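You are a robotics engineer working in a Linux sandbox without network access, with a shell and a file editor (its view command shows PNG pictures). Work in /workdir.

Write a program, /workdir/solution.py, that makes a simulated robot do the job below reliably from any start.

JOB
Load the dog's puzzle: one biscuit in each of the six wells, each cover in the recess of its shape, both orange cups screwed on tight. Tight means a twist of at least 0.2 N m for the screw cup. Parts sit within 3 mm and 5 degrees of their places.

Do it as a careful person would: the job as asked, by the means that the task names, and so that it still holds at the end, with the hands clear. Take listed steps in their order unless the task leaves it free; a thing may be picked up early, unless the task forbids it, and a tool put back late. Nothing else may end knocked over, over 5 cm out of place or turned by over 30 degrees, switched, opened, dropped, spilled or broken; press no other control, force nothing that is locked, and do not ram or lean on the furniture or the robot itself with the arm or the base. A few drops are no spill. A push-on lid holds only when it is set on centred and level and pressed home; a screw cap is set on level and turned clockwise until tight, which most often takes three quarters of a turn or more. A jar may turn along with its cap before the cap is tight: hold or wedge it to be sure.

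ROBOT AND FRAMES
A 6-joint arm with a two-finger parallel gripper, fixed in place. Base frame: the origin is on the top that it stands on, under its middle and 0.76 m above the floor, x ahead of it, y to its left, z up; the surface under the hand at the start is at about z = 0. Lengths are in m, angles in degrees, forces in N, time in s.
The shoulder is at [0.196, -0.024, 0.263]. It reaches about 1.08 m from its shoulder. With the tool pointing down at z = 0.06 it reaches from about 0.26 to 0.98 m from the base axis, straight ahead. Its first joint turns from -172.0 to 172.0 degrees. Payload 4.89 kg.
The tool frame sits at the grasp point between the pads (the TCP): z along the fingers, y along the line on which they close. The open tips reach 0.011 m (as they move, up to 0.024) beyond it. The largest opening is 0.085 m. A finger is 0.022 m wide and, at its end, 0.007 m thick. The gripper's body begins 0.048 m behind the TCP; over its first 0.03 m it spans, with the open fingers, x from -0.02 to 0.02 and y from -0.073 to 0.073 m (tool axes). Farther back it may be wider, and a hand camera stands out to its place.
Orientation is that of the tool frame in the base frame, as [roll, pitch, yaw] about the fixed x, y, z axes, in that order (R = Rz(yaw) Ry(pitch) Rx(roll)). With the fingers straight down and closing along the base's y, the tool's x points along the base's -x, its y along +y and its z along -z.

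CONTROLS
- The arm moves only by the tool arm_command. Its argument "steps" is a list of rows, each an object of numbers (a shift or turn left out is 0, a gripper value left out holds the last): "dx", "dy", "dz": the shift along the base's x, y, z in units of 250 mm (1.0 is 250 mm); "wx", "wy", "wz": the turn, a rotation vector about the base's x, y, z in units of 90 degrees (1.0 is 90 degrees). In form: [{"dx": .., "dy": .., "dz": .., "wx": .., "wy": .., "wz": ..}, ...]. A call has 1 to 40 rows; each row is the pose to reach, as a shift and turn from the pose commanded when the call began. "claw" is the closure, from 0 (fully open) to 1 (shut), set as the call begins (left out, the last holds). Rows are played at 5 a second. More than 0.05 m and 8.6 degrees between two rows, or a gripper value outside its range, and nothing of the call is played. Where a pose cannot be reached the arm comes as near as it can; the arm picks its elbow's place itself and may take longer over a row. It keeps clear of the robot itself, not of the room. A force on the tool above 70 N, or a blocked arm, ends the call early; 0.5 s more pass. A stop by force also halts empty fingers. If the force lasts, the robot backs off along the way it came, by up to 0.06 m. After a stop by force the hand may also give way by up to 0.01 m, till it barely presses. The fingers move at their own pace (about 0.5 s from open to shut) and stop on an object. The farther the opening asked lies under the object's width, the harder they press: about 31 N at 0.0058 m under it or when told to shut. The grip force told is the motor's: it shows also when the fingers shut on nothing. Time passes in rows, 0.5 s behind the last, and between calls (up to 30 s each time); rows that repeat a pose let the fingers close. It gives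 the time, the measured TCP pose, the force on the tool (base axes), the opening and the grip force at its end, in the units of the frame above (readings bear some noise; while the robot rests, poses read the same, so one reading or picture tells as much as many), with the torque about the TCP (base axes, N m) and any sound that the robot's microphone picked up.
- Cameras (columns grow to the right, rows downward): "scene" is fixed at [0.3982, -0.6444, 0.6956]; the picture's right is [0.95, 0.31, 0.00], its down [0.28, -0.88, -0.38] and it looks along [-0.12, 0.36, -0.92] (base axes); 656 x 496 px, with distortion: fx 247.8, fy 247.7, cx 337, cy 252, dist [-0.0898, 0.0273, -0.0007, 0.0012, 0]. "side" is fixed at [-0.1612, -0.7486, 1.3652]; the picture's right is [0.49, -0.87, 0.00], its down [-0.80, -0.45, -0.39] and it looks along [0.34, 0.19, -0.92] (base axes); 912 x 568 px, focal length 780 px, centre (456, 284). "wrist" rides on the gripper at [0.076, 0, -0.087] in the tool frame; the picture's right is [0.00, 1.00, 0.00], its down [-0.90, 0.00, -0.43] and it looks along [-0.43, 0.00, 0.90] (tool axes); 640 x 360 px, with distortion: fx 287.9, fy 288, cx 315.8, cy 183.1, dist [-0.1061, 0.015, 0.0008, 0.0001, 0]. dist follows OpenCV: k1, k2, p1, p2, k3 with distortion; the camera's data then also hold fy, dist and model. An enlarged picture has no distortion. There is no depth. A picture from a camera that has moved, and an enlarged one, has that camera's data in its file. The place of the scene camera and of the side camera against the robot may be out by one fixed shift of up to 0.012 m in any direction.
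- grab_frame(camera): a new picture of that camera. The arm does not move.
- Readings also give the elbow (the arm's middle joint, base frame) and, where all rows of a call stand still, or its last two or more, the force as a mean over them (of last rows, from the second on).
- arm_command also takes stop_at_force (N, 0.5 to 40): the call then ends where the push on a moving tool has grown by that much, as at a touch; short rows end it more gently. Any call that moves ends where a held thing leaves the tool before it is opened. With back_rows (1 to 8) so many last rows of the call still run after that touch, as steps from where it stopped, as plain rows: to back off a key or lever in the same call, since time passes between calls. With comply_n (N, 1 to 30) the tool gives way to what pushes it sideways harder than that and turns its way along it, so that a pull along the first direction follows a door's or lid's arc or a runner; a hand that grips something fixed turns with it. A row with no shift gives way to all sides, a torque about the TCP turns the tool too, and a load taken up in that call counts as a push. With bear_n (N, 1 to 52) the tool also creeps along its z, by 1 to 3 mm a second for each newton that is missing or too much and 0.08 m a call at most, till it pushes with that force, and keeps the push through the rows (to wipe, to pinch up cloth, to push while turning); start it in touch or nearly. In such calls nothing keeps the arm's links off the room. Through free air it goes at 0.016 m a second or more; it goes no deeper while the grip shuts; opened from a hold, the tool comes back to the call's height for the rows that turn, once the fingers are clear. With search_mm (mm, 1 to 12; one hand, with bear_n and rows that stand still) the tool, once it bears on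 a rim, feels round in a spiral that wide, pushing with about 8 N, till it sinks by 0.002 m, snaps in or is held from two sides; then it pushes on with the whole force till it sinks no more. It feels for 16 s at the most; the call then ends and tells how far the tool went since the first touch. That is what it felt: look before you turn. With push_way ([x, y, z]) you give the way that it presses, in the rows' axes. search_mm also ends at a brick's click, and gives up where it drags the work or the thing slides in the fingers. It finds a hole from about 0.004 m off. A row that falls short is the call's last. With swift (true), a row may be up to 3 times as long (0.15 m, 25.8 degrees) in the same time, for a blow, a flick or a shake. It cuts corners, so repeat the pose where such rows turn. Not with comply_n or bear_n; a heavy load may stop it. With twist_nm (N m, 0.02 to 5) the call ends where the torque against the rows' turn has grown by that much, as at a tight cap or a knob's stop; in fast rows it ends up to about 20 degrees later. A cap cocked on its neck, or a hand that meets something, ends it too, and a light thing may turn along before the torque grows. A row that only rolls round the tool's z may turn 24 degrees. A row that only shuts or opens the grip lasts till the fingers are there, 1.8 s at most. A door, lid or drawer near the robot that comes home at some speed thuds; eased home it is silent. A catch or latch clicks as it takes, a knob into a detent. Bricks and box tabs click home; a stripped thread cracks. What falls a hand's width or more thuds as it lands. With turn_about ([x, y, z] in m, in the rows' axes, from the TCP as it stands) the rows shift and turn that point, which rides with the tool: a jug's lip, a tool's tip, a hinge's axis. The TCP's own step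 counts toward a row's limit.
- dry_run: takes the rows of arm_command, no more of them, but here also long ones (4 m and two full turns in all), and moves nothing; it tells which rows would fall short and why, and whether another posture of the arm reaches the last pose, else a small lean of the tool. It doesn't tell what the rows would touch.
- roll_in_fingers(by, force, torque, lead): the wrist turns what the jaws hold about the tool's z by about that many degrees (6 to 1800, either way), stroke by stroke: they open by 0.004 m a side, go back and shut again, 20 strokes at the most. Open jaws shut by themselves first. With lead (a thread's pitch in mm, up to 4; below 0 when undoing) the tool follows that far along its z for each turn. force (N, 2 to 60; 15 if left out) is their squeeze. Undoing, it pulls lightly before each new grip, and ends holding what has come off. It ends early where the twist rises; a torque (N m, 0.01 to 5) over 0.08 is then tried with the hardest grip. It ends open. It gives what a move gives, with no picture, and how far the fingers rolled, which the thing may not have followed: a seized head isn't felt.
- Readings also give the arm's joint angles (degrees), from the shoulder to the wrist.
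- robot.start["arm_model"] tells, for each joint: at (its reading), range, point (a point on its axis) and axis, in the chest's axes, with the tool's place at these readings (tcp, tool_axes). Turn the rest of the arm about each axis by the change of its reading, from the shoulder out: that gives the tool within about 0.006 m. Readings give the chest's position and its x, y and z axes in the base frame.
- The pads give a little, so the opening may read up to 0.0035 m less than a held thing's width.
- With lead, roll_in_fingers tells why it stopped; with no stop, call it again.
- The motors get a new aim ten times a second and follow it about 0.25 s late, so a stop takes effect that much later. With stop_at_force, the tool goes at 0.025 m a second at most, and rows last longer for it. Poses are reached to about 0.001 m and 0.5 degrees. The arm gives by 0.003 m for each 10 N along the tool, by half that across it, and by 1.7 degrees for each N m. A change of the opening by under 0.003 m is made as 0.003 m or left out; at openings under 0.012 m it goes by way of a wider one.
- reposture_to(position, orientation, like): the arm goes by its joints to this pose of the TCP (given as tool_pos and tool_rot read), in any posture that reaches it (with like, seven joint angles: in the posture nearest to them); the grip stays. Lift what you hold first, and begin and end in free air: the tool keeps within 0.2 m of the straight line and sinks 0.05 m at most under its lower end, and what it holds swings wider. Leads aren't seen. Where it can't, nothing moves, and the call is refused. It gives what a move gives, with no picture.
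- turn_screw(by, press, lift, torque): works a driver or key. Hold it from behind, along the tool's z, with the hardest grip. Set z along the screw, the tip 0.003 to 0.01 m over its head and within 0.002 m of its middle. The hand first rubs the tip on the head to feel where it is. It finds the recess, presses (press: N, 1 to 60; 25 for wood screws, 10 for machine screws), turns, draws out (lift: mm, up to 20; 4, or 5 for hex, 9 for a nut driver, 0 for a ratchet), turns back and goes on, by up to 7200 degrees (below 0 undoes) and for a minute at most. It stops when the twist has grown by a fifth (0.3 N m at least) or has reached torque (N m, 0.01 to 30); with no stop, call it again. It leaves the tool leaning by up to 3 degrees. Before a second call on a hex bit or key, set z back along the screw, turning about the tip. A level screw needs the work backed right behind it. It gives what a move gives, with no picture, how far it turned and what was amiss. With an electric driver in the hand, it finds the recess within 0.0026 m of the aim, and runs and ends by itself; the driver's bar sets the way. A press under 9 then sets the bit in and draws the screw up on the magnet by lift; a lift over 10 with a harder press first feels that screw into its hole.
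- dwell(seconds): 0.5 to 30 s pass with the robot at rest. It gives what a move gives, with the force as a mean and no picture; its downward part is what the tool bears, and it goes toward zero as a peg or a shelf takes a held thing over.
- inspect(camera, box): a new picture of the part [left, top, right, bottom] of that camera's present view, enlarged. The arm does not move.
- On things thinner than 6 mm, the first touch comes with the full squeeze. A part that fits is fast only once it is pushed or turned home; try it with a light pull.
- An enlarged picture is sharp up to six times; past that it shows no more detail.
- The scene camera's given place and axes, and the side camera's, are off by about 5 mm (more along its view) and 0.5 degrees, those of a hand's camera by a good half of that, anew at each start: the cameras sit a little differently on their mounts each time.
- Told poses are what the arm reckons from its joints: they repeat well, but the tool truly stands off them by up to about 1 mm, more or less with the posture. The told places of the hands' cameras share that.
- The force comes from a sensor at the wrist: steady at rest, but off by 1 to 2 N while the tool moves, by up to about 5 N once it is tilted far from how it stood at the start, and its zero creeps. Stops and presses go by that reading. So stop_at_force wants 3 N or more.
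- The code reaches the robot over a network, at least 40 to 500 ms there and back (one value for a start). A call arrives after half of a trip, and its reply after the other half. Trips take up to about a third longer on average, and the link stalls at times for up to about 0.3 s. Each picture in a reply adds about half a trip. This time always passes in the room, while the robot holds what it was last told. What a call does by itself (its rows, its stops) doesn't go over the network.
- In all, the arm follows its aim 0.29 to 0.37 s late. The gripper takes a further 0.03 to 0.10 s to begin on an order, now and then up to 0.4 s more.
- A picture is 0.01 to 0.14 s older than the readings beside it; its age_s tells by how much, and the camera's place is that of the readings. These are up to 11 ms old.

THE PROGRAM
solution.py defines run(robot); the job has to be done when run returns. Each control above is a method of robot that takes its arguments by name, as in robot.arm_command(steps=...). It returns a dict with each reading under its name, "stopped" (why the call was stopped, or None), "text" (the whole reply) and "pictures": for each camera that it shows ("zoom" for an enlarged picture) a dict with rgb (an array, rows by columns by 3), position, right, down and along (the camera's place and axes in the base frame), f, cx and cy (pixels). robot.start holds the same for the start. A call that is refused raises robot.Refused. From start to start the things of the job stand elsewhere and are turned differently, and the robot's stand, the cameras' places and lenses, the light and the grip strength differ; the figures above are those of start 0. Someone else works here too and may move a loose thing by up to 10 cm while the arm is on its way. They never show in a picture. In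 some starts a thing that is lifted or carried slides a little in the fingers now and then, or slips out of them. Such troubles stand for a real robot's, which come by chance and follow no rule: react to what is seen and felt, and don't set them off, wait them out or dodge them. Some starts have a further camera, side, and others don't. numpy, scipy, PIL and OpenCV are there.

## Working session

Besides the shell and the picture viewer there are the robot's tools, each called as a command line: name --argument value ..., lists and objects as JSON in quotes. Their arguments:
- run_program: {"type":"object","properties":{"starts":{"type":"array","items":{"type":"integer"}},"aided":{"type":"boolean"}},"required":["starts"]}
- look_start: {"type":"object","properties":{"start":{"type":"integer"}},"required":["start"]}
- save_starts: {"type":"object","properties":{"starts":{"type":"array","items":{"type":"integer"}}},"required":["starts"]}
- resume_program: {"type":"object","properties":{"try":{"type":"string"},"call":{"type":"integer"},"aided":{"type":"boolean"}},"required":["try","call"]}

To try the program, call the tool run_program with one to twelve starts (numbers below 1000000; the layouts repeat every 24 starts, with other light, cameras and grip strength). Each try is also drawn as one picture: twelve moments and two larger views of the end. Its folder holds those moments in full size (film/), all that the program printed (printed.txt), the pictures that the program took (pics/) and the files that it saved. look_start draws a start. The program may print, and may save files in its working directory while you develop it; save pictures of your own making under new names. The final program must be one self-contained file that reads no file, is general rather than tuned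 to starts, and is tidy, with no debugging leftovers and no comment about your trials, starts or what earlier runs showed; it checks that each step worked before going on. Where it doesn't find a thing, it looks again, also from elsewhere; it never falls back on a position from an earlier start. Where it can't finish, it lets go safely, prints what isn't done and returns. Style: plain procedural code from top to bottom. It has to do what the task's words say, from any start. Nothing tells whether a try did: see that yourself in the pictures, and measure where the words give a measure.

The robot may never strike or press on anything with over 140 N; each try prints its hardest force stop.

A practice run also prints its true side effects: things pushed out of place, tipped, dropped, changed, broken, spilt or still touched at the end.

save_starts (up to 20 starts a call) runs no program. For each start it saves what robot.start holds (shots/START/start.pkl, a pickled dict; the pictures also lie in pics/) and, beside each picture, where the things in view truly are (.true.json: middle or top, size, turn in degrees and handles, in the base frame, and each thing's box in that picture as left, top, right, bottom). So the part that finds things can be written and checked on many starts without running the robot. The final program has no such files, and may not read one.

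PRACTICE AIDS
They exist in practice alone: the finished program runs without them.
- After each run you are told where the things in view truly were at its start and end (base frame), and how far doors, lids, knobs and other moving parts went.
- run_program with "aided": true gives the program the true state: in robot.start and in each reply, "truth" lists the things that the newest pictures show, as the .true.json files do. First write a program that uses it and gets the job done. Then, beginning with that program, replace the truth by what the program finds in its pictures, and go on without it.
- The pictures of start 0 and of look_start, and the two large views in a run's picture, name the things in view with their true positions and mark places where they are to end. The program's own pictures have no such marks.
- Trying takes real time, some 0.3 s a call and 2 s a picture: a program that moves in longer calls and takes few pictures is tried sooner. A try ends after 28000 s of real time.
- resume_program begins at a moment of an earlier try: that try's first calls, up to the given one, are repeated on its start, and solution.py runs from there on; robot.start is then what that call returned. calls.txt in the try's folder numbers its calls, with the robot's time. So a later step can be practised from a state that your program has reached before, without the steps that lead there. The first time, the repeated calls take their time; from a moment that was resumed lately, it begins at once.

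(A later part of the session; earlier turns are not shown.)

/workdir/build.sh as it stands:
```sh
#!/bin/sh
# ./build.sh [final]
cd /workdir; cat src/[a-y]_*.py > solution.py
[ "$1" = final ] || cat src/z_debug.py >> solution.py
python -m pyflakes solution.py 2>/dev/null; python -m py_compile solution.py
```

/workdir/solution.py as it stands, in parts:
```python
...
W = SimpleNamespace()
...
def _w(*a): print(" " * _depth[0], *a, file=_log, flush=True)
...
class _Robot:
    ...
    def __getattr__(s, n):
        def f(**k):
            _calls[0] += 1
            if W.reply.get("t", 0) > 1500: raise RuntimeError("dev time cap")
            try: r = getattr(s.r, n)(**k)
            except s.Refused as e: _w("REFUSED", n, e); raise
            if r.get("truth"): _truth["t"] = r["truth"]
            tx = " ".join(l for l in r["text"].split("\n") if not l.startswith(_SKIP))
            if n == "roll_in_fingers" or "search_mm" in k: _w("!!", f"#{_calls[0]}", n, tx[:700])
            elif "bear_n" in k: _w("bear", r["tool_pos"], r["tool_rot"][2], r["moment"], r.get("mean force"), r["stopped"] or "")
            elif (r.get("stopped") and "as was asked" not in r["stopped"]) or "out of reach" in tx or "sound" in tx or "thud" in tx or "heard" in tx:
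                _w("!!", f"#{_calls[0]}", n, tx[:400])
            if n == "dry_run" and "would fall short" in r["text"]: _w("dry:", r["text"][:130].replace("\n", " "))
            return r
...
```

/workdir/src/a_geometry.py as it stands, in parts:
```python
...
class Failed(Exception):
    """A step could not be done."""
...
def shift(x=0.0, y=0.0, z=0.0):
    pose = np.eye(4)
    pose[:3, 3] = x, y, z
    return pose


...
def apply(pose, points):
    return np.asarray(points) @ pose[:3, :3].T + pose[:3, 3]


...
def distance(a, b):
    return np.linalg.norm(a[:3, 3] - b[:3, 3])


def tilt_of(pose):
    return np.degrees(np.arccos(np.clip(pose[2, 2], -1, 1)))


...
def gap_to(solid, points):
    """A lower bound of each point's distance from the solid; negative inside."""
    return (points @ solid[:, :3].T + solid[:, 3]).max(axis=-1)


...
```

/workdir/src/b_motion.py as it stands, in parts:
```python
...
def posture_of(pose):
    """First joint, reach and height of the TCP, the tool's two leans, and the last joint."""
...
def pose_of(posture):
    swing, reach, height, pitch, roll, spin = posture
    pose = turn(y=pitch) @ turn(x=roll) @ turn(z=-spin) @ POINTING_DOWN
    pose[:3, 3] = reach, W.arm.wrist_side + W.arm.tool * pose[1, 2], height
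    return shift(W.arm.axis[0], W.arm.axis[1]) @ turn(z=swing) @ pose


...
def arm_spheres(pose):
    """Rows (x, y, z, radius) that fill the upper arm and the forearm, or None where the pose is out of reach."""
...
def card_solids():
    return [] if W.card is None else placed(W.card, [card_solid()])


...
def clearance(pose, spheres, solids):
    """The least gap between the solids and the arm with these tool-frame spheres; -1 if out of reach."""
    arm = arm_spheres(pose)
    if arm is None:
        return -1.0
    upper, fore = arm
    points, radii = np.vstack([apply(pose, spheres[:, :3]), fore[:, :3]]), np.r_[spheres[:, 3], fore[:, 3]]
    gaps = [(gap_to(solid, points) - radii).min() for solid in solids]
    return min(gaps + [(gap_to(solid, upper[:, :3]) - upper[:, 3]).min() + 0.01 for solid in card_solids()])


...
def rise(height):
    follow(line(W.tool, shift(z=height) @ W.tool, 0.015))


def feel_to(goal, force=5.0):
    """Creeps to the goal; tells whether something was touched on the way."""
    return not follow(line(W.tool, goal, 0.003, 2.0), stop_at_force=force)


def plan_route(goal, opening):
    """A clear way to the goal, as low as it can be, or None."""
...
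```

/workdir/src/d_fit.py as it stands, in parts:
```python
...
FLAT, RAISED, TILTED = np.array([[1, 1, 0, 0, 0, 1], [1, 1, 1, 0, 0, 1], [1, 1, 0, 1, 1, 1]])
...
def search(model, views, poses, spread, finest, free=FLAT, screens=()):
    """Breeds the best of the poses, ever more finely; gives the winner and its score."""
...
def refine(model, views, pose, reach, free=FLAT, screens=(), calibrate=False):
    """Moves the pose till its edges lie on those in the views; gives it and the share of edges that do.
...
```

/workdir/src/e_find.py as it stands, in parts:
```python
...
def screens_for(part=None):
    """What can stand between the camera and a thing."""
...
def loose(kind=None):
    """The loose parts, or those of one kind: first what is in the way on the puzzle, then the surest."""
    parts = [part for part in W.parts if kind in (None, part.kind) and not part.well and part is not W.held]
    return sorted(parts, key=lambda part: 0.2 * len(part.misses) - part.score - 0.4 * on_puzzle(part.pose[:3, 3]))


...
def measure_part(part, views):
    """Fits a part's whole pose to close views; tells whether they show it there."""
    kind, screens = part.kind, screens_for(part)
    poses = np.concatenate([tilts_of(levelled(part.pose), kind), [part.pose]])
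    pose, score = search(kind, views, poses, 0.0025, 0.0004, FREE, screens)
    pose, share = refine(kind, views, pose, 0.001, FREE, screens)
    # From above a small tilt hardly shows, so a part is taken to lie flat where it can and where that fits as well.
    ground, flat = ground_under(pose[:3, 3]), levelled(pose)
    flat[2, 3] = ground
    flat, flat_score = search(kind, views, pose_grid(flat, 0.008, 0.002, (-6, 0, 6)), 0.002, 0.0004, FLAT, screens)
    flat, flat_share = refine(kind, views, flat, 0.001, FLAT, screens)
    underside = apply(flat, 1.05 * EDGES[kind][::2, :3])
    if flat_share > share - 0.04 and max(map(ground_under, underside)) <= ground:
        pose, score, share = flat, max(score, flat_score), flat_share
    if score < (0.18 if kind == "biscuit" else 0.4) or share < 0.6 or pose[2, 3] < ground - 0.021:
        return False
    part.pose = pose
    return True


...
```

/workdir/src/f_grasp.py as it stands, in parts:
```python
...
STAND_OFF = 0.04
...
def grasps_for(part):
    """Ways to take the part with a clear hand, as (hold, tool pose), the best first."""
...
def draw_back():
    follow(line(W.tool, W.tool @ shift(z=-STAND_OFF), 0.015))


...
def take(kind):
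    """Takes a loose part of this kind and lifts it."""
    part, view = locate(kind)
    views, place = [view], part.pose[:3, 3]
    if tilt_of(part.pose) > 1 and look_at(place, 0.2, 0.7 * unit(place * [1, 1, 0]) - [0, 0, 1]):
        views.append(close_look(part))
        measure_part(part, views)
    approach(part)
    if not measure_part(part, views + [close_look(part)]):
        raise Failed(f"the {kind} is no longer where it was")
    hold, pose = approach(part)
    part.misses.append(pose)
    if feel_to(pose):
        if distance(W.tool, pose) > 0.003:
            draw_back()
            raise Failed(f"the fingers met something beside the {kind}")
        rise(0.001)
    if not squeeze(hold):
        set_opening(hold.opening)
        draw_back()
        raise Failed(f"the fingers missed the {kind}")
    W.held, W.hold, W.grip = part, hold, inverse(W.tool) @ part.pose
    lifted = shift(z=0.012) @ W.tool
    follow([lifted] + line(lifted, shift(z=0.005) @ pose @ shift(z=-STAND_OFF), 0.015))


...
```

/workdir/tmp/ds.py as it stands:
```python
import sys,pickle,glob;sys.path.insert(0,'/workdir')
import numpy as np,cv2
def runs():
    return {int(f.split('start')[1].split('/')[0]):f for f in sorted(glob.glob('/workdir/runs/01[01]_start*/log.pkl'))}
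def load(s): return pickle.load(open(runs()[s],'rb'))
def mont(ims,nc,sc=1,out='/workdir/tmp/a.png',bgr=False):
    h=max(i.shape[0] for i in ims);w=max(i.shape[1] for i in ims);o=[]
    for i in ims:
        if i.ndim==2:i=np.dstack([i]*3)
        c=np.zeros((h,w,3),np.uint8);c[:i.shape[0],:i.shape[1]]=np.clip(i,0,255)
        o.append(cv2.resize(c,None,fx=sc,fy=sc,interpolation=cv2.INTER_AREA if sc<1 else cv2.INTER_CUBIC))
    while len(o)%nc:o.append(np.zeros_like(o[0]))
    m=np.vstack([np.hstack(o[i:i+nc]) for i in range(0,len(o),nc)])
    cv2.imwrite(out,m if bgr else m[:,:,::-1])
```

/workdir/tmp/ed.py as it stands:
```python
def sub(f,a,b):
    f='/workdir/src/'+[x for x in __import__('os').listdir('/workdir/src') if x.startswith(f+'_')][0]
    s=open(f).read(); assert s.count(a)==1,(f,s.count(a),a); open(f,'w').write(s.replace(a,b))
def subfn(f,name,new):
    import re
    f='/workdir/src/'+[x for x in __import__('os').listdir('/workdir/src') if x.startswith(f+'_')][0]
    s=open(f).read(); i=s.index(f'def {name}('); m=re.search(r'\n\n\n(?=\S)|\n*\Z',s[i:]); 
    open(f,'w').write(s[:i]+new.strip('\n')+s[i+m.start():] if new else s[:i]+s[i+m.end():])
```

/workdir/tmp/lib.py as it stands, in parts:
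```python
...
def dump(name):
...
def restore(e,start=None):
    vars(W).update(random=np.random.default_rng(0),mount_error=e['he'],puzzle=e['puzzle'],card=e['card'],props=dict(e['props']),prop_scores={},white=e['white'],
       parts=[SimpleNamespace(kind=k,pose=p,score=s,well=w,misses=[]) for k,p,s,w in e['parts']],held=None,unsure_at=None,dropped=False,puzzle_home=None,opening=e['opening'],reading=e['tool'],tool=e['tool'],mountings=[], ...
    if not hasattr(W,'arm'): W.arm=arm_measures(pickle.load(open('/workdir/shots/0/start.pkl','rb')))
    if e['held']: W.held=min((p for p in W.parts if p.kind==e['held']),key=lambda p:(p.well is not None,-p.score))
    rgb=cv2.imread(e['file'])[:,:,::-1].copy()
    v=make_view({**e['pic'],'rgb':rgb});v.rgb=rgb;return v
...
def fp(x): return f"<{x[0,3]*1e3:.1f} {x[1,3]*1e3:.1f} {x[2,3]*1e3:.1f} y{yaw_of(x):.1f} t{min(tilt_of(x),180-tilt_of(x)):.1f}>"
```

```bash
cd /workdir/tmp; python - <<'E'
from ed import *
sub('z',"""            if n == "roll_in_fingers" or""","""            hp = [l for l in r["text"].split("\\n") if "hardest press" in l]
            if hp and hp != _truth.get("hp"):
                _truth["hp"] = hp; _w("!! PRESS", f"#{_calls[0]}", n, hp, "joints", r.get("joint angles"), "from", W.reply.get("joint angles"), r["tool_pos"], _stack); print("PRESS", hp)
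            if n == "roll_in_fingers" or""")
E
cd ..; ./build.sh; sed -i 's/> 1500: raise/> 460: raise/' solution.py; grep -E 'approach|look_at' runs/025_start151/log.txt | awk '!s[$0]++' | cut -c1-150 | sed -n 10,45p
```

```text
  look_at True [-55.2   0.6   0.1   0.   -0.   73.1]
  look_at True [-49.4   0.6   0.1   0.   -0.  -41.2]
  look_at True [-26.1   0.9   0.3  -0.4 -15.  -91.4]
  look_at True [-75.4   0.4   0.3  -0.8 -15.  -93.2]
    look_at True [-84.7   0.3   0.1  -1.  -15.  -93.9]
   approach (ends,<112.4 -312.9 38.9 y-165.5 t8.0>) [ -99.5    0.3    0.    -3.3   -7.3 -114.1]
   approach (ends,<112.3 -313.1 38.9 y-165.6 t8.0>) [ -99.5    0.3    0.    -3.3   -7.3 -114.1]
   look_at True [-32.8   0.6   0.1  -0.5 -15.  -91.9]
    look_at True [-80.6   0.4   0.1  -0.8 -15.  -93.1]
   approach (ends,<143.8 -382.4 37.6 y-145.8 t0.0>) [ -97.7    0.4    0.     0.     0.  -131.8]
   approach (ends,<143.6 -382.5 37.6 y-145.8 t0.0>) [ -97.7    0.4    0.     0.    -0.  -131.9]
   look_at True [-39.5   0.7   0.1  -0.5 -15.  -91.8]
    look_at True [-76.7   0.5   0.1  -0.6 -15.  -92.4]
   approach (ends,<198.3 -496.0 27.6 y-158.7 t0.0>) [ -89.5    0.5    0.     0.    -0.  -110.8]
   approach (ends,<198.1 -496.0 27.6 y-158.6 t0.0>) [ -89.5    0.5    0.     0.    -0.  -110.9]
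   look_at True [-37.2   0.5   0.1  -0.6 -15.  -92.2]
    look_at True [-95.1   0.4   0.1  -0.8 -15.  -93. ]
   approach (ends,<43.5 -413.9 26.8 y89.9 t16.0>) [-108.1    0.4    0.    15.3   -4.9  -17.4]
   approach (ends,<43.6 -414.0 26.8 y89.8 t16.0>) [-108.2    0.4    0.    15.3   -4.9  -17.3]
   look_at True [-53.2   0.6   0.1  14.7  -2.8 -10.4]
    look_at True [-79.9   0.5   0.1  14.5  -3.7 -14.1]
   approach (ends,<235.6 -381.9 37.6 y-172.0 t0.0>) [-83.9   0.4   0.    0.   -0.  -91.9]
   approach (ends,<235.5 -381.8 37.6 y-172.0 t0.0>) [-83.9   0.4   0.    0.   -0.  -91.9]
   look_at True [-43.1   0.5   0.1  -0.7 -15.  -92.6]
    look_at True [-59.4   0.4   0.1  -0.8 -15.  -92.9]
   approach (ends,<291.6 -350.4 37.6 y-89.3 t0.0>) [ -75.1    0.4    0.     0.    -0.  -165.8]
   approach (ends,<291.4 -350.5 37.6 y-89.2 t0.0>) [ -75.2    0.4    0.     0.     0.  -166. ]
   look_at True [-50.5   0.5   0.1  -0.6 -15.  -92.3]
    look_at True [ -26.7    0.9    0.1  -15.8  -14.4 -123.7]
   approach (knob,<922.5 -400.0 49.1 y-59.7 t12.0>) [ -31.5    0.9    0.   -10.6   -5.6 -152.3]
   approach (knob,<922.7 -400.1 49.1 y-59.7 t12.0>) [ -31.5    0.9    0.   -10.6   -5.6 -152.4]
    look_at True [-25.9   0.7   0.1  -0.4 -15.  -91.7]
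   approach (knob,<724.2 -298.3 47.4 y-125.8 t0.0>) [-34.8   0.7   0.    0.    0.  -89. ]
   approach (knob,<724.2 -298.4 47.4 y-125.8 t0.0>) [-34.8   0.7   0.    0.    0.  -89. ]
    look_at True [-23.3   0.8   0.1  -0.4 -15.  -91.5]
   approach (knob,<808.3 -299.5 47.4 y-119.8 t0.0>) [-31.4   0.8   0.   -0.    0.  -91.5]
```

run_program --starts '[151,128]' --aided true

```text
start 151: the program crashed; ended at 461 s after 276 calls; force stops 0; side effects: none; picture: runs/026_start151/film.png
truly, at the start (base frame, m): dog puzzle middle [0.507, -0.36, 0.024], turned -4.0 degrees; bone biscuit middle [0.044, -0.41, 0.006], turned 0.0 degrees; bone biscuit middle [0.144, -0.382, 0.016], turned -56.0 degrees; bone biscuit middle [0.111, -0.313, 0.016], turned 104.0 degrees; bone biscuit middle [0.236, -0.381, 0.016], turned -82.0 degrees; bone biscuit middle [0.198, -0.495, 0.006], turned 111.0 degrees; bone biscuit middle [0.292, -0.35, 0.016], turned -180.0 degrees; square cover middle [0.925, -0.402, 0.026], turned 0.0 degrees; pentagon cover middle [0.725, -0.295, 0.026], turned 0.0 degrees; round cover middle [0.809, -0.299, 0.026], turned 85.0 degrees; hexagon cover middle [0.925, -0.298, 0.026], turned 0.0 degrees; screw cup middle [0.764, -0.376, 0.022], turned 5.0 degrees; screw cup middle [0.793, -0.487, 0.012], turned -168.0 degrees; pillar candle middle [0.608, 0.085, 0.067], turned 0.0 degrees; pepper mill middle [0.52, 0.085, 0.09], turned 100.0 degrees; pillar candle middle [0.698, 0.082, 0.047], turned -6.0 degrees
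truly, at the end (base frame, m): dog puzzle middle [0.507, -0.36, 0.024], turned -4.0 degrees; bone biscuit middle [0.504, -0.405, 0.015], turned 63.0 degrees; bone biscuit middle [0.597, -0.321, 0.015], turned 0.0 degrees; bone biscuit middle [0.593, -0.411, 0.015], turned 150.0 degrees; bone biscuit middle [0.416, -0.4, 0.015], turned -60.0 degrees; bone biscuit middle [0.509, -0.315, 0.015], turned 151.0 degrees; bone biscuit middle [0.422, -0.31, 0.015], turned -150.0 degrees; square cover middle [0.422, -0.309, 0.045], turned -94.0 degrees; pentagon cover middle [0.598, -0.317, 0.045], turned -4.0 degrees; round cover middle [0.417, -0.4, 0.045], turned 67.0 degrees; hexagon cover middle [0.925, -0.298, 0.026], turned 0.0 degrees; screw cup middle [0.764, -0.376, 0.022], turned 5.0 degrees; screw cup middle [0.793, -0.487, 0.012], turned -168.0 degrees; biscuit board middle [0.215, -0.35, 0.005], turned 0.0 degrees; leaflet middle [0.52, -0.128, 0.133], turned 0.0 degrees; cover board middle [0.825, -0.35, 0.005], turned 0.0 degrees
PRESS ['hardest press of base, trunk or arm so far: 42 N']
Traceback (most recent call last):
  File "solution.py", line 1681, in run
    try: _run(_Robot(robot))
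         ~~~~^^^^^^^^^^^^^^^
  File "solution.py", line 1593, in run
    step()
    ~~~~^^
  File "solution.py", line 1591, in <lambda>
    for step in (lambda: load_puzzle(undone), tidy_hand, put_card_back, lambda: rise(0.06)):
                         ~~~~~~~~~~~^^^^^^^^
  File "solution.py", line 1576, in load_puzzle
    if ("biscuit", well) not in undone and attempt(fit_cover, well):
                                           ~~~~~~~^^^^^^^^^^^^^^^^^
  File "solution.py", line 1553, in attempt
    step(well)
    ~~~~^^^^^^
  File "solution.py", line 1622, in f
    try: r = g(*a, **k)
             ~^^^^^^^^^
  File "solution.py", line 1480, in fit_cover
    release()
    ~~~~~~~^^
  File "solution.py", line 1204, in release
    draw_back()
    ~~~~~~~~~^^
  File "solution.py", line 1116, in draw_back
    follow(line(W.tool, W.tool @ shift(z=-STAND_OFF), 0.015))
    ~~~~~~^^^^^^^^^^^^^^^^^^^^^^^^^^^^^^^^^^^^^^^^^^^^^^^^^^^
  File "solution.py", line 388, in follow
    note(W.robot.arm_command(steps=rows_through(batch), **options), batch[-1])
         ~~~~~~~~~~~~~~~~~~~^^^^^^^^^^^^^^^^^^^^^^^^^^^^^^^^^^^^^^
  File "solution.py", line 1663, in f
    if W.reply.get("t", 0) > 460: raise RuntimeError("dev time cap")
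                                  ^^^^^^^^^^^^^^^^^^^^^^^^^^^^^^^^^^
RuntimeError: dev time cap

start 128: the program crashed; ended at 461 s after 265 calls; force stops 0; side effects: dog pentagon is still touched; picture: runs/026_start128/film.png
truly, at the start (base frame, m): dog puzzle middle [0.52, -0.35, 0.024], turned 0.0 degrees; bone biscuit middle [0.073, -0.238, 0.006], turned 94.0 degrees; bone biscuit middle [0.273, -0.493, 0.006], turned 94.0 degrees; bone biscuit middle [0.054, -0.465, 0.006], turned -148.0 degrees; bone biscuit middle [0.202, -0.356, 0.016], turned -28.0 degrees; bone biscuit middle [0.119, -0.464, 0.012], turned 89.0 degrees; bone biscuit middle [0.347, -0.352, 0.013], turned -65.0 degrees; square cover middle [0.925, -0.402, 0.026], turned 0.0 degrees; pentagon cover middle [0.752, -0.49, 0.016], turned -36.0 degrees; round cover middle [0.825, -0.402, 0.026], turned 0.0 degrees; hexagon cover middle [0.925, -0.298, 0.026], turned 0.0 degrees; screw cup middle [0.733, -0.343, 0.022], turned 123.0 degrees; screw cup middle [0.825, -0.298, 0.022], turned 0.0 degrees; leaflet middle [0.435, -0.098, 0.133], turned -1.0 degrees; pepper mill middle [0.52, 0.062, 0.09], turned 99.0 degrees; pillar candle middle [0.608, 0.085, 0.067], turned 0.0 degrees
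truly, at the end (base frame, m): dog puzzle middle [0.52, -0.35, 0.024], turned 0.0 degrees; bone biscuit middle [0.519, -0.306, 0.015], turned 151.0 degrees; bone biscuit middle [0.607, -0.396, 0.015], turned 124.0 degrees; bone biscuit middle [0.432, -0.305, 0.015], turned -89.0 degrees; bone biscuit middle [0.606, -0.306, 0.015], turned 33.0 degrees; bone biscuit middle [0.52, -0.394, 0.015], turned 124.0 degrees; bone biscuit middle [0.432, -0.397, 0.015], turned -46.0 degrees; square cover middle [0.432, -0.304, 0.045], turned -90.0 degrees; pentagon cover middle [0.608, -0.302, 0.044], turned 1.0 degrees; round cover middle [0.825, -0.402, 0.026], turned 0.0 degrees; hexagon cover middle [0.925, -0.298, 0.026], turned 0.0 degrees; screw cup middle [0.733, -0.343, 0.022], turned 123.0 degrees; screw cup middle [0.825, -0.298, 0.022], turned 0.0 degrees; leaflet middle [0.519, -0.095, 0.133], turned -2.0 degrees; cover board middle [0.825, -0.35, 0.005], turned 0.0 degrees; pepper mill middle [0.52, 0.062, 0.09], turned 99.0 degrees
Traceback (most recent call last):
  File "solution.py", line 1681, in run
    try: _run(_Robot(robot))
         ~~~~^^^^^^^^^^^^^^^
  File "solution.py", line 1593, in run
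    step()
    ~~~~^^
  File "solution.py", line 1591, in <lambda>
    for step in (lambda: load_puzzle(undone), tidy_hand, put_card_back, lambda: rise(0.06)):
                         ~~~~~~~~~~~^^^^^^^^
  File "solution.py", line 1576, in load_puzzle
    if ("biscuit", well) not in undone and attempt(fit_cover, well):
                                           ~~~~~~~^^^^^^^^^^^^^^^^^
  File "solution.py", line 1553, in attempt
    step(well)
    ~~~~^^^^^^
  File "solution.py", line 1622, in f
    try: r = g(*a, **k)
             ~^^^^^^^^^
  File "solution.py", line 1481, in fit_cover
    if not -0.003 < top_over(kind, LEDGE + KNOB_TOP) < 0.0018:
                    ~~~~~~~~^^^^^^^^^^^^^^^^^^^^^^^^
  File "solution.py", line 1622, in f
    try: r = g(*a, **k)
             ~^^^^^^^^^
  File "solution.py", line 1414, in top_over
    rise(0.025)
    ~~~~^^^^^^^
  File "solution.py", line 399, in rise
    follow(line(W.tool, shift(z=height) @ W.tool, 0.015))
    ~~~~~~^^^^^^^^^^^^^^^^^^^^^^^^^^^^^^^^^^^^^^^^^^^^^^^
  File "solution.py", line 388, in follow
    note(W.robot.arm_command(steps=rows_through(batch), **options), batch[-1])
         ~~~~~~~~~~~~~~~~~~~^^^^^^^^^^^^^^^^^^^^^^^^^^^^^^^^^^^^^^
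  File "solution.py", line 1663, in f
    if W.reply.get("t", 0) > 460: raise RuntimeError("dev time cap")
                                  ^^^^^^^^^^^^^^^^^^^^^^^^^^^^^^^^^^
RuntimeError: dev time cap
```

```bash
cd /workdir; grep -B6 -A6 'PRESS' runs/026_start151/log.txt | cut -c1-330; grep -E 'approach' runs/019_start128/log.txt runs/026_start128/log.txt runs/018_start103/log.txt | awk '{$1=$1};1' | grep -E '\[ ?-1[01][0-9]' | cut -c1-150; python - <<'E'
import pickle,numpy as np
s=pickle.load(open('/workdir/shots/7/start.pkl','rb'))
m=s['arm_model']
for k in m: print(k,m[k])
E
```

```text
    search square (v211,v214) (<924.2 -402.5 8.7 y90.8 t0.5>,0.7647)
    refine square (<924.2 -402.2 9.7 y90.4 t0.1>,0.8899)
    search square (v211,v214) (<924.3 -402.0 10.0 y90.2 t0.0>,0.7622)
    refine square (<924.2 -402.2 10.0 y90.3 t0.0>,0.8889)
   measure_part True
   approach (knob,<922.8 -399.8 49.1 y-59.7 t12.0>) [ -31.5    0.9    0.   -10.6   -5.6 -152.3]
    !! PRESS #217 arm_command ['hardest press of base, trunk or arm so far: 42 N'] joints [-31.4, 79.2, 0.0, 21.4, 111.4, 96.0, -152.1] from [-31.1, 74.9, 0.0, 24.8, 110.1, 96.0, -151.9] [0.9248, -0.3994, 0.0537] ['fit_cover', 'take', 'feel_to']
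   feel_to False goal <922.8 -399.8 49.1 y-59.7 t12.0> at <924.8 -399.4 53.7 y-59.8 t12.4> F [-0.9, 0.3, -0.3]
   set_opening 0.0120 -> 0.0172 21.4N
  [369s #219] line_up fn
    refine square (<-6.5 -0.7 43.1 y-149.3 t12.4>,0.6579)
    refine square (<-7.9 1.9 43.1 y-158.1 t14.2>,0.5135)
    refine square (<-7.7 1.9 42.7 y-158.8 t14.5>,0.5)
runs/019_start128/log.txt: approach (waist,<73.5 -246.0 27.7 y94.1 t40.0>) [-105.9 0.2 0. 38.3 -12.7 -15.6]
runs/019_start128/log.txt: approach (waist,<73.4 -246.2 27.7 y94.0 t40.0>) [-106. 0.2 0. 38.3 -12.7 -15.6]
runs/019_start128/log.txt: approach (ends,<54.2 -464.2 27.6 y121.7 t0.0>) [-107.5 0.4 0. -0. -0. -49.2]
runs/019_start128/log.txt: approach (ends,<54.2 -464.3 27.6 y121.7 t0.0>) [-107.5 0.4 0. 0. -0. -49.2]
runs/026_start128/log.txt: approach (waist,<73.5 -245.8 27.7 y94.1 t40.0>) [-106. 0.2 0. 38.2 -12.7 -15.6]
runs/026_start128/log.txt: approach (waist,<73.3 -246.0 27.7 y93.9 t40.0>) [-106. 0.2 0. 38.3 -12.7 -15.5]
runs/026_start128/log.txt: approach (ends,<54.1 -464.2 27.6 y121.7 t0.0>) [-107.5 0.4 0. 0. 0. -49.2]
runs/026_start128/log.txt: approach (ends,<54.1 -464.2 27.6 y121.7 t0.0>) [-107.5 0.4 0. 0. 0. -49.2]
runs/018_start103/log.txt: approach (ends,<43.1 -413.2 26.8 y89.8 t16.0>) [-108.3 0.4 0. 15.3 -4.9 -17.4]
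runs/018_start103/log.txt: approach (ends,<43.1 -413.3 26.8 y89.7 t16.0>) [-108.3 0.4 0. 15.3 -4.9 -17.3]
runs/018_start103/log.txt: approach (ends,<43.4 -413.3 26.8 y-88.8 t16.0>) [-108. 0.4 0. 15.1 -5.2 161.5]
runs/018_start103/log.txt: approach (ends,<43.2 -413.4 26.8 y-88.7 t16.0>) [-108. 0.4 0. 15.1 -5.2 161.4]
runs/018_start103/log.txt: approach (ends,<43.7 -417.1 26.4 y92.7 t40.0>) [-104.4 0.4 0. 38.7 -10.9 -13.3]
runs/018_start103/log.txt: approach (ends,<43.7 -417.4 26.4 y92.7 t40.0>) [-104.4 0.4 0. 38.7 -10.9 -13.3]
runs/018_start103/log.txt: approach (waist,<45.3 -409.8 30.6 y-176.5 t8.0>) [-106.5 0.4 0. -2.8 -7.5 -110.2]
runs/018_start103/log.txt: approach (waist,<45.3 -409.8 30.6 y-176.5 t8.0>) [-106.5 0.4 0. -2.8 -7.5 -110.2]
runs/018_start103/log.txt: approach (waist,<45.6 -409.6 30.6 y2.8 t8.0>) [-106.5 0.4 0. -2.7 -7.5 70.6]
runs/018_start103/log.txt: approach (waist,<45.6 -409.8 30.6 y2.7 t8.0>) [-106.4 0.4 0. -2.6 -7.6 70.6]
runs/018_start103/log.txt: approach (ends,<43.9 -416.3 27.0 y-87.3 t32.0>) [-105.3 0.4 0. 30.7 -9.4 164.6]
runs/018_start103/log.txt: approach (ends,<43.9 -416.3 27.0 y-87.4 t32.0>) [-105.3 0.4 0. 30.7 -9.4 164.6]
runs/018_start103/log.txt: approach (ends,<44.1 -413.3 26.8 y94.1 t16.0>) [-107.5 0.4 0. 14.9 -5.8 -20.8]
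runs/018_start103/log.txt: approach (ends,<44.1 -413.4 26.8 y94.0 t16.0>) [-107.5 0.4 0. 14.9 -5.8 -20.8]
runs/018_start103/log.txt: approach (ends,<44.9 -419.5 23.8 y95.4 t56.0>) [-102.2 0.4 0. 54.7 -14.5 -10. ]
runs/018_start103/log.txt: approach (ends,<45.0 -419.6 23.8 y95.3 t56.0>) [-102.2 0.4 0. 54.7 -14.4 -10. ]
runs/018_start103/log.txt: approach (ends,<44.7 -412.2 26.8 y-84.3 t16.0>) [-107.3 0.4 0. 14.8 -6.2 157.8]
runs/018_start103/log.txt: approach (ends,<44.6 -412.4 26.8 y-84.3 t16.0>) [-107.3 0.4 0. 14.8 -6.2 157.8]
runs/018_start103/log.txt: approach (ends,<44.0 -417.2 29.8 y-82.8 t48.0>) [-102.4 0.4 0. 46.3 -14.4 166.6]
runs/018_start103/log.txt: approach (ends,<43.9 -417.2 29.4 y-82.6 t47.9>) [-102.5 0.4 0. 46.2 -14.3 166.4]
runs/018_start103/log.txt: approach (waist,<45.1 -408.2 30.6 y-172.6 t8.0>) [-106.7 0.4 0. -3.3 -7.3 -114.4]
runs/018_start103/log.txt: approach (waist,<45.1 -408.3 30.6 y-172.6 t8.0>) [-106.7 0.4 0. -3.3 -7.3 -114.4]
runs/018_start103/log.txt: approach (ends,<44.0 -418.6 24.8 y97.5 t64.0>) [-101.1 0.4 0. 62.8 -16.6 -8.4]
runs/018_start103/log.txt: approach (ends,<44.0 -418.8 24.8 y97.4 t64.0>) [-101.1 0.4 0. 62.8 -16.6 -8.4]
at [-4.03, 2.09, 0.0, 103.68, 105.62, 90.1, -3.98]
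range [[-170.0, 170.0], [-95.0, 112.0], [0.0, 0.0], [2.0, 164.0], [-66.0, 273.0], [-170.0, 170.0], [-175.0, 175.0]]
point [[0.06, 0.0, 0.0], [0.0697, 0.1377, 0.0], [0.0697, 0.1377, 0.0], [0.076, 0.0059, 0.4248], [0.4523, -0.0206, 0.3182], [0.4612, 0.106, 0.3182], [0.5607, 0.0988, 0.218]]
axis [[0.0, 0.0, 1.0], [0.0703, 0.9975, 0.0], [0.0, 0.0, 0.0], [0.0703, 0.9975, 0.0], [-0.0703, -0.9975, 0.0], [-0.9975, 0.0703, 0.0025], [-0.0027, -0.0016, -1.0]]
slides [False, False, False, False, False, False, False]
tcp [0.5603, 0.0986, 0.0759]
tool_axes [[-1.0, 0.0009, 0.0027], [0.0009, 1.0, -0.0016], [-0.0027, -0.0016, -1.0]]
```

```bash
cd /workdir/tmp; cat > q2.py <<'E'
from lib import *
D=dump('025_start151')
e=[e for e in D if e['n']==214][0]
v=restore(e)
print(fp(W.card))
def upgap(pose):
    up,fore=arm_spheres(pose); g=gap_to(card_solids()[0],up[:,:3])-up[:,3]; f=gap_to(card_solids()[0],fore[:,:3])-fore[:,3]
    return (g*1e3).round(),(f*1e3).round().min(), up[g.argmin()]
for z in (.0537,.0491,.06,.07):
    p=pose_of([-31.5,0,0,-10.6,-5.6,-152.3]); p[:3,3]=[.9248,-.3994,z]
    print(z,posture_of(p),*upgap(p))
# least upper-arm gaps of all tool poses seen in pictures
for d in sorted(glob.glob('/workdir/runs/01[89]_*')+glob.glob('/workdir/runs/02[05]_*')):
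    if not os.path.exists(d+'/dump.pkl'): continue
    D=pickle.load(open(d+'/dump.pkl','rb')); best=[]
    for e in D:
        if e['card'] is None: continue
        W.card=e['card']; p=e['tool']@shift(z=0.04) if e['stack'][-1:]==['take'] and e['tool'][2,3]<0.1 else e['tool']
        if arm_spheres(p) is None: continue
        g=upgap(p)[0]; best.append((g.min(),int(g.argmin()),e['n'],e['stack'][0]))
    best.sort(); s=int(d.split('start')[1])
    if best[0][0]<20: print(os.path.basename(d),s%24,best[:3], [b for b in best if b[1]>5][:2])
E
python q2.py | sed 's/np.float64//g'
```

```text
<521.3 -225.9 0.0 y0.6 t0.0>
0.0537 [ -31.43    0.95    0.05  -10.59   -5.61 -152.23] [122. 110. 104. 123. 125. 109.  94.  79.  64.  49.  34.  34.  14.  -5.  -7.  -3.   2.   6.] 112.0 [ 0.4  -0.05  0.32  0.06]
0.0491 [ -31.43    0.95    0.05  -10.59   -5.61 -152.23] [122. 110. 104. 123. 125. 109.  94.  79.  64.  49.  33.  33.  14.  -5.  -9.  -5.  -0.   4.] 111.0 [ 0.4  -0.05  0.32  0.06]
0.06 [ -31.43    0.95    0.06  -10.59   -5.61 -152.23] [122. 110. 104. 123. 125. 110.  94.  79.  64.  49.  34.  34.  15.  -4.  -5.  -0.   5.   9.] 113.0 [ 0.4  -0.05  0.32  0.06]
0.07 [ -31.43    0.95    0.07  -10.59   -5.61 -152.23] [122. 110. 104. 123. 125. 110.  95.  80.  65.  50.  35.  35.  16.  -3.  -2.   4.   9.  14.] 115.0 [ 0.37 -0.03  0.32  0.06]
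018_start102 6 [((-6.0), 9, 347, 'fit_cover'), ((8.0), 8, 322, 'fit_cover'), ((11.0), 3, 470, 'slide_card')] [((-6.0), 9, 347, 'fit_cover'), ((8.0), 8, 322, 'fit_cover')]
018_start103 7 [((-3.0), 13, 489, 'fit_cover'), ((-1.0), 14, 543, 'fit_cover'), ((11.0), 3, 111, 'load_biscuit')] [((-3.0), 13, 489, 'fit_cover'), ((-1.0), 14, 543, 'fit_cover')]
018_start104 8 [((-9.0), 12, 309, 'fit_cover'), ((-2.0), 8, 335, 'fit_cover'), ((4.0), 13, 362, 'fit_cover')] [((-9.0), 12, 309, 'fit_cover'), ((-2.0), 8, 335, 'fit_cover')]
018_start105 9 [((-1.0), 14, 352, 'fit_cover'), ((14.0), 3, 82, 'load_biscuit'), ((14.0), 3, 153, 'load_biscuit')] [((-1.0), 14, 352, 'fit_cover'), ((25.0), 8, 276, 'fit_cover')]
018_start107 11 [((-8.0), 10, 494, 'fit_cover'), ((-7.0), 9, 440, 'fit_cover'), ((20.0), 9, 436, 'fit_cover')] [((-8.0), 10, 494, 'fit_cover'), ((-7.0), 9, 440, 'fit_cover')]
018_start119 23 [((-6.0), 10, 223, 'fit_cover'), ((-4.0), 12, 298, 'fit_cover'), ((1.0), 8, 327, 'screw_cup')] [((-6.0), 10, 223, 'fit_cover'), ((-4.0), 12, 298, 'fit_cover')]
018_start97 1 [((-7.0), 9, 258, 'fit_cover'), ((2.0), 8, 305, 'fit_cover'), ((2.0), 8, 306, 'fit_cover')] [((-7.0), 9, 258, 'fit_cover'), ((2.0), 8, 305, 'fit_cover')]
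019_start108 12 [((-1.0), 9, 223, 'fit_cover'), ((2.0), 8, 398, 'screw_cup'), ((7.0), 10, 219, 'fit_cover')] [((-1.0), 9, 223, 'fit_cover'), ((2.0), 8, 398, 'screw_cup')]
019_start111 15 [((-5.0), 9, 190, 'fit_cover'), ((-5.0), 9, 284, 'fit_cover'), ((2.0), 8, 259, 'fit_cover')] [((-5.0), 9, 190, 'fit_cover'), ((-5.0), 9, 284, 'fit_cover')]
019_start115 19 [((6.0), 1, 48, 'slide_card'), ((7.0), 1, 18, 'make_room'), ((7.0), 1, 21, 'make_room')] []
019_start116 20 [((-4.0), 10, 197, 'fit_cover'), ((-0.0), 12, 301, 'fit_cover'), ((1.0), 8, 276, 'fit_cover')] [((-4.0), 10, 197, 'fit_cover'), ((-0.0), 12, 301, 'fit_cover')]
019_start117 21 [((-9.0), 9, 240, 'fit_cover'), ((0.0), 2, 16, 'make_room'), ((6.0), 8, 350, 'screw_cup')] [((-9.0), 9, 240, 'fit_cover'), ((6.0), 8, 350, 'screw_cup')]
019_start118 22 [((-8.0), 9, 219, 'fit_cover'), ((-7.0), 10, 304, 'fit_cover'), ((-4.0), 9, 328, 'screw_cup')] [((-8.0), 9, 219, 'fit_cover'), ((-7.0), 10, 304, 'fit_cover')]
019_start127 7 [((-5.0), 14, 222, 'fit_cover'), ((0.0), 9, 369, 'screw_cup'), ((2.0), 14, 304, 'fit_cover')] [((-5.0), 14, 222, 'fit_cover'), ((0.0), 9, 369, 'screw_cup')]
019_start128 8 [((-8.0), 12, 319, 'fit_cover'), ((-6.0), 9, 268, 'fit_cover'), ((-3.0), 10, 239, 'fit_cover')] [((-8.0), 12, 319, 'fit_cover'), ((-6.0), 9, 268, 'fit_cover')]
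019_start131 11 [((-7.0), 9, 193, 'fit_cover'), ((-1.0), 9, 274, 'fit_cover'), ((4.0), 8, 243, 'fit_cover')] [((-7.0), 9, 193, 'fit_cover'), ((-1.0), 9, 274, 'fit_cover')]
020_start121 1 [((-8.0), 9, 217, 'fit_cover'), ((3.0), 8, 213, 'fit_cover'), ((3.0), 8, 214, 'fit_cover')] [((-8.0), 9, 217, 'fit_cover'), ((3.0), 8, 213, 'fit_cover')]
020_start124 4 [((-6.0), 9, 236, 'fit_cover'), ((-4.0), 9, 311, 'fit_cover'), ((9.0), 9, 307, 'fit_cover')] [((-6.0), 9, 236, 'fit_cover'), ((-4.0), 9, 311, 'fit_cover')]
020_start126 6 [((-6.0), 9, 309, 'fit_cover'), ((8.0), 8, 284, 'fit_cover'), ((10.0), 8, 281, 'fit_cover')] [((-6.0), 9, 309, 'fit_cover'), ((8.0), 8, 284, 'fit_cover')]
020_start139 19 [((-4.0), 9, 271, 'fit_cover'), ((0.0), 1, 32, 'make_room'), ((0.0), 1, 49, 'make_room')] [((-4.0), 9, 271, 'fit_cover'), ((10.0), 8, 404, 'screw_cup')]
025_start148 4 [((-5.0), 9, 221, 'fit_cover'), ((-5.0), 9, 304, 'fit_cover'), ((6.0), 9, 300, 'fit_cover')] [((-5.0), 9, 221, 'fit_cover'), ((-5.0), 9, 304, 'fit_cover')]
025_start150 6 [((-5.0), 9, 315, 'fit_cover'), ((1.0), 9, 311, 'fit_cover'), ((1.0), 9, 312, 'fit_cover')] [((-5.0), 9, 315, 'fit_cover'), ((1.0), 9, 311, 'fit_cover')]
025_start151 7 [((-6.0), 13, 214, 'fit_cover'), ((-1.0), 9, 351, 'screw_cup'), ((1.0), 14, 291, 'fit_cover')] [((-6.0), 13, 214, 'fit_cover'), ((-1.0), 9, 351, 'screw_cup')]
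025_start153 9 [((-4.0), 14, 294, 'fit_cover'), ((8.0), 8, 211, 'fit_cover'), ((13.0), 8, 210, 'fit_cover')] [((-4.0), 14, 294, 'fit_cover'), ((8.0), 8, 211, 'fit_cover')]
```

```bash
cd /workdir/tmp; python - <<'E'
from ed import *
sub('b',"""    return min(gaps + [(gap_to(solid, upper[:, :3]) - upper[:, 3]).min() + 0.01 for solid in card_solids()])""",
"""    # The shoulder cannot keep its distance from the card till that is slid aside.
    radii = upper[:, 3] - 0.01 * (np.arange(len(upper)) < 4)
    return min(gaps + [(gap_to(solid, upper[:, :3]) - radii).min() for solid in card_solids()])""")
sub('f',"""    if feel_to(pose):
        if distance(W.tool, pose) > 0.003:
            draw_back()
            raise Failed(f"the fingers met something beside the {kind}")
        rise(0.001)
""","""    touched = feel_to(pose)
    if distance(W.tool, pose) > 0.003:
        draw_back()
        raise Failed(f"the fingers met something beside the {kind}")
    if touched:
        rise(0.001)
""")
E
cat > q3.py <<'E'
from lib import *
import lib
k=int(sys.argv[1]); seen=set(); shares=[]
runs=sorted(glob.glob('/workdir/runs/01[89]_*')+glob.glob('/workdir/runs/02[05]_*'),reverse=True)
for d in runs:
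    if not os.path.exists(d+'/dump.pkl'): continue
    L=int(d.split('start')[1])%24
    if L in seen or L%2!=k: continue
    seen.add(L); D=dump(os.path.basename(d)); out=[]
    for a,b in zip(D,D[1:]):
        if a['stack'][-1:]==['take'] and 'take' not in b['stack'] and b['held']:
            v=restore(a); tip=apply(W.tool,[0,0,0.06])
            part=min(loose(b['held']),key=lambda p:np.linalg.norm(p.pose[:3,3]-tip))
            sh=refine(part.kind,[v],part.pose,0.001,FLAT,screens_for(part))[1]; shares.append(round(sh,2))
            if part.kind=='biscuit': continue
            G=grasps_for(part); old=180-tilt_of(W.tool)
            if not G: out.append(f'{part.kind} NONE'); continue
            new=180-tilt_of(G[0][1]); ok=plan_route(G[0][1]@shift(z=-STAND_OFF),G[0][0].opening) is not None
            if abs(new-old)>2 or not ok: out.append(f'{part.kind} {old:.0f}->{new:.0f} n{len(G)} {ok}')
    print(L,out,flush=True)
print(np.sort(shares)[:20])
E
export OMP_NUM_THREADS=1 OPENBLAS_NUM_THREADS=1; python q3.py 0 > o1.txt 2>&1 & python q3.py 1 > o2.txt 2>&1; wait; cat o1.txt o2.txt
```

```text
6 ['hexagon 6->12 n88 True']
4 ['hexagon 0->6 n127 True']
2 []
0 []
8 ['pentagon 12->24 n33 True', 'hexagon 0->6 n119 True']
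22 ['square 18->30 n14 True', 'hexagon 6->12 n86 True', 'cup 7->3 n99 True']
20 ['round 1->6 n156 True']
12 ['square 6->12 n82 True']
[0.74 0.76 0.79 0.79 0.79 0.79 0.79 0.79 0.79 0.79 0.79 0.79 0.79 0.79 0.79 0.79 0.79 0.79 0.79 0.8 ]
9 ['hexagon 0->6 n134 True']
7 ['hexagon 0->6 n163 True']
5 []
3 []
19 ['square 0->6 n123 True']
1 ['square 18->30 n36 True']
11 ['square 12->18 n63 True', 'hexagon 6->12 n92 True']
21 ['square 12->24 n44 True']
17 []
15 ['square 18->24 n12 True', 'hexagon 6->12 n90 True']
23 ['square 18->30 n21 True', 'cup 12->9 n166 True']
[0.72 0.78 0.78 0.79 0.79 0.79 0.79 0.79 0.79 0.79 0.79 0.79 0.79 0.79 0.79 0.79 0.79 0.79 0.79 0.79]
```

```bash
cd /workdir/tmp; python - <<'E'
from ed import *
sub('e',"""    if score < (0.18 if kind == "biscuit" else 0.4) or share < 0.6 or pose[2, 3] < ground - 0.021:""",
"""    # The part may have been moved between the views, so the newest one has to show it.
    share = refine(kind, views[-1:], pose, 0.001, FLAT, screens)[1]
    if score < (0.18 if kind == "biscuit" else 0.4) or share < 0.55 or pose[2, 3] < ground - 0.021:""")
sub('e',"""        pose, score, share = flat, max(score, flat_score), flat_share""","""        pose, score = flat, max(score, flat_score)""")
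E
cat > q4.py <<'E'
import re,glob,numpy as np
WELLS = {"square": (-0.088, 0.045), "pentagon": (0.088, 0.045), "round": (-0.088, -0.045),"hexagon": (0.088, -0.045), "far neck": (0.0, 0.045), "near neck": (0.0, -0.045)}
import sys
R=[]
for f in sorted(sum((glob.glob(f'/workdir/runs/{p}_*/log.txt') for p in sys.argv[1:]),[])):
    puz=b=ap=lu=None
    for l in open(f):
        num=lambda s:[float(x) for x in re.findall(r'-?\d+\.?\d*',s.split('<')[1].split('>')[0])]
        if 'refine puzzle' in l: puz=num(l)
        if 'refine sunk' in l: b=num(l); sh=float(l.split(',')[-1].strip(')\n'))
        if 'approach (' in l: ap=l.split('(')[1].split(',')[0]
        if 'TRUE bone' in l: tl=float(re.search(r'tilt (\d+)',l).group(1))
        if '-> line_up' in l: lu=num(l)
        if 'holds_biscuit' in l and 'True' in l:
            w=l.split('holds_biscuit ')[1].rsplit(' ',1)[0]; a=np.radians(puz[3]); x,y=np.array(WELLS[w])*1e3
            d=np.array(b[:2])-[puz[0]+x*np.cos(a)-y*np.sin(a),puz[1]+x*np.sin(a)+y*np.cos(a)]
            R.append((np.hypot(*d),w,ap,lu[4],tl,sh,f.split('/')[3]))
d=np.array([r[0] for r in R]); print(len(d),np.percentile(d,[10,25,50,75,90,95,100]).round(1),(d>3).mean().round(2),(d>2.5).mean().round(2))
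for lab,sel in (('neck',[r for r in R if 'neck' in r[1]]),('cover',[r for r in R if 'neck' not in r[1]]),('lean',[r for r in R if r[3]>10]),('upright',[r for r in R if r[3]<=10]),('waist',[r for r in R if r[2]=='waist'])):
    d=np.array([r[0] for r in sel]); print(lab,len(d),np.percentile(d,[25,50,75,90,100]).round(1),(d>3).mean().round(2))
for r in sorted(R)[-25:]: print(round(r[0],1),*r[1:])
E
python q4.py 018 019 020 025
```

```text
187 [0.3 0.5 0.8 1.4 2.5 3.6 4.9] 0.07 0.1
neck 64 [0.5 0.8 1.4 2.5 4.6] 0.08
cover 123 [0.4 0.8 1.4 2.4 4.9] 0.07
lean 32 [0.6 1.2 2.3 3.6 4.9] 0.19
upright 155 [0.4 0.7 1.2 2.3 4.6] 0.05
waist 10 [0.7 1.3 1.9 2.6 3.1] 0.1
2.3 near neck ends 0.0 0.0 0.7794 020_start126
2.3 square ends 0.0 1.0 0.7941 020_start139
2.3 hexagon ends 0.0 0.0 0.75 020_start125
2.4 hexagon ends 0.0 1.0 0.7941 018_start104
2.4 far neck ends 0.0 1.0 0.6765 020_start125
2.5 near neck ends 0.0 0.0 0.6912 020_start124
2.5 pentagon ends 8.0 0.0 0.7941 025_start151
2.6 far neck waist 0.0 1.0 0.7059 025_start150
2.7 hexagon ends 8.0 0.0 0.7941 019_start108
2.7 square corners 48.0 3.0 0.8088 025_start149
2.7 near neck ends 0.0 0.0 0.7794 019_start117
2.9 square ends 24.0 2.0 0.8088 018_start107
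3.1 far neck waist 0.0 1.0 0.7647 018_start96
3.3 pentagon corners 16.0 0.0 0.7941 019_start108
3.6 round ends 64.0 1.0 0.7794 018_start96
3.7 square ends 40.0 3.0 0.7794 018_start96
4.0 pentagon ends 0.0 0.0 0.7794 018_start105
4.2 near neck ends 0.0 0.0 0.6765 020_start121
4.3 pentagon ends 0.0 1.0 0.7647 020_start139
4.3 round ends 0.0 1.0 0.75 025_start153
4.5 far neck ends 0.0 0.0 0.7206 018_start105
4.5 near neck ends 16.0 3.0 0.6324 020_start122
4.6 far neck ends 8.0 1.0 0.6176 018_start107
4.6 round ends 32.0 6.0 0.7794 019_start118
4.9 round ends 24.0 2.0 0.75 025_start149
```

```bash
cd /workdir; ls start0 start0/pics shots/7 shots/7/pics; python - <<'E'
import json,glob
for f in glob.glob('/workdir/shots/7/pics/*.true.json')[:1]:
    t=json.load(open(f))
    print(json.dumps(t)[:2500])
E
```

```text
shots/7:
pics
start.pkl

shots/7/pics:
000_scene.json
000_scene.png
000_scene.true.json
000_side.json
000_side.png
000_side.true.json
000_wrist.json
000_wrist.png
000_wrist.true.json

start0:
pics

start0/pics:
000_scene.json
000_scene.png
000_side.json
000_side.png
000_wrist.json
000_wrist.png
{"time_s": 0.0, "things": [{"name": "dog puzzle", "centre": [0.507, -0.36, 0.024], "size": [0.28, 0.195, 0.048], "yaw": -4.0, "tilt": 0, "foot_top_z": [0.0, 0.048], "box": [-21, 1, 58, 173]}, {"name": "bone biscuit", "centre": [0.044, -0.41, 0.006], "size": [0.041, 0.022, 0.012], "yaw": 0.0, "tilt": 0, "foot_top_z": [0.0, 0.012]}, {"name": "bone biscuit", "centre": [0.144, -0.382, 0.016], "size": [0.041, 0.022, 0.012], "yaw": -56.0, "tilt": 0, "foot_top_z": [0.01, 0.022]}, {"name": "bone biscuit", "centre": [0.111, -0.313, 0.016], "size": [0.041, 0.022, 0.012], "yaw": 104.0, "tilt": 0, "foot_top_z": [0.01, 0.022]}, {"name": "bone biscuit", "centre": [0.236, -0.381, 0.016],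 "size": [0.041, 0.022, 0.012], "yaw": -82.0, "tilt": 0, "foot_top_z": [0.01, 0.022]}, {"name": "bone biscuit", "centre": [0.199, -0.495, 0.006], "size": [0.041, 0.022, 0.012], "yaw": 111.0, "tilt": 0, "foot_top_z": [0.0, 0.012]}, {"name": "bone biscuit", "centre": [0.292, -0.35, 0.016], "size": [0.041, 0.022, 0.012], "yaw": -179.0, "tilt": 0, "foot_top_z": [0.01, 0.022]}, {"name": "square cover", "centre": [0.925, -0.402, 0.026], "size": [0.056, 0.056, 0.031], "yaw": 0.0, "tilt": 0, "foot_top_z": [0.01, 0.041], "box": [63, 275, 98, 301]}, {"name": "pentagon cover", "centre": [0.725, -0.294, 0.026], "size": [0.066, 0.063, 0.031], "yaw": 0.0, "tilt": 0, "foot_top_z": [0.01, 0.041]}, {"name": "round cover", "centre": [0.809, -0.299, 0.026], "size": [0.06, 0.06, 0.031], "yaw": 85.0, "tilt": 0, "foot_top_z": [0.01, 0.041], "box": [104, 233, 122, 260]}, {"name": "hexagon cover", "centre": [0.925, -0.298, 0.026], "size": [0.066, 0.057, 0.031], "yaw": 0.0, "tilt": 0, "foot_top_z": [0.01, 0.041], "box": [108, 277, 140, 304]}, {"name": "screw cup", "centre": [0.764, -0.376, 0.022], "size": [0.059, 0.059, 0.023], "yaw": 5.0, "tilt": 0, "foot_top_z": [0.01, 0.033], "box": [40, 210, 74, 243]}, {"name": "screw cup", "centre": [0.793, -0.487, 0.012], "size": [0.059, 0.059, 0.023], "yaw": -168.0, "tilt": 0, "foot_top_z": [0.0, 0.023], "box": [4, 219, 38, 250]}, {"name": "pepper mill", "centre": [0.52, 0.085, 0.09], "size": [0.056, 0.056, 0.18], "yaw": 100.0, "tilt": 0, "foot_top_z": [0.0, 0.18], "box": [273, 57, 326, 119]}, {"name": "pillar candle", "centre": [0.608, 0.085, 0.067], "size": [0.068, 0.068, 0.134], "yaw": 0.0, "tilt": 0, "foot_top_z": [0.0, 0.134], "box": [273, 116, 332, 193]}, {"name": "pillar candle", "centre": [0.698, 0.083, 0.047], "size": [0.068, 0.068, 0.094], "yaw":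 -6.0, "tilt": 0,
```

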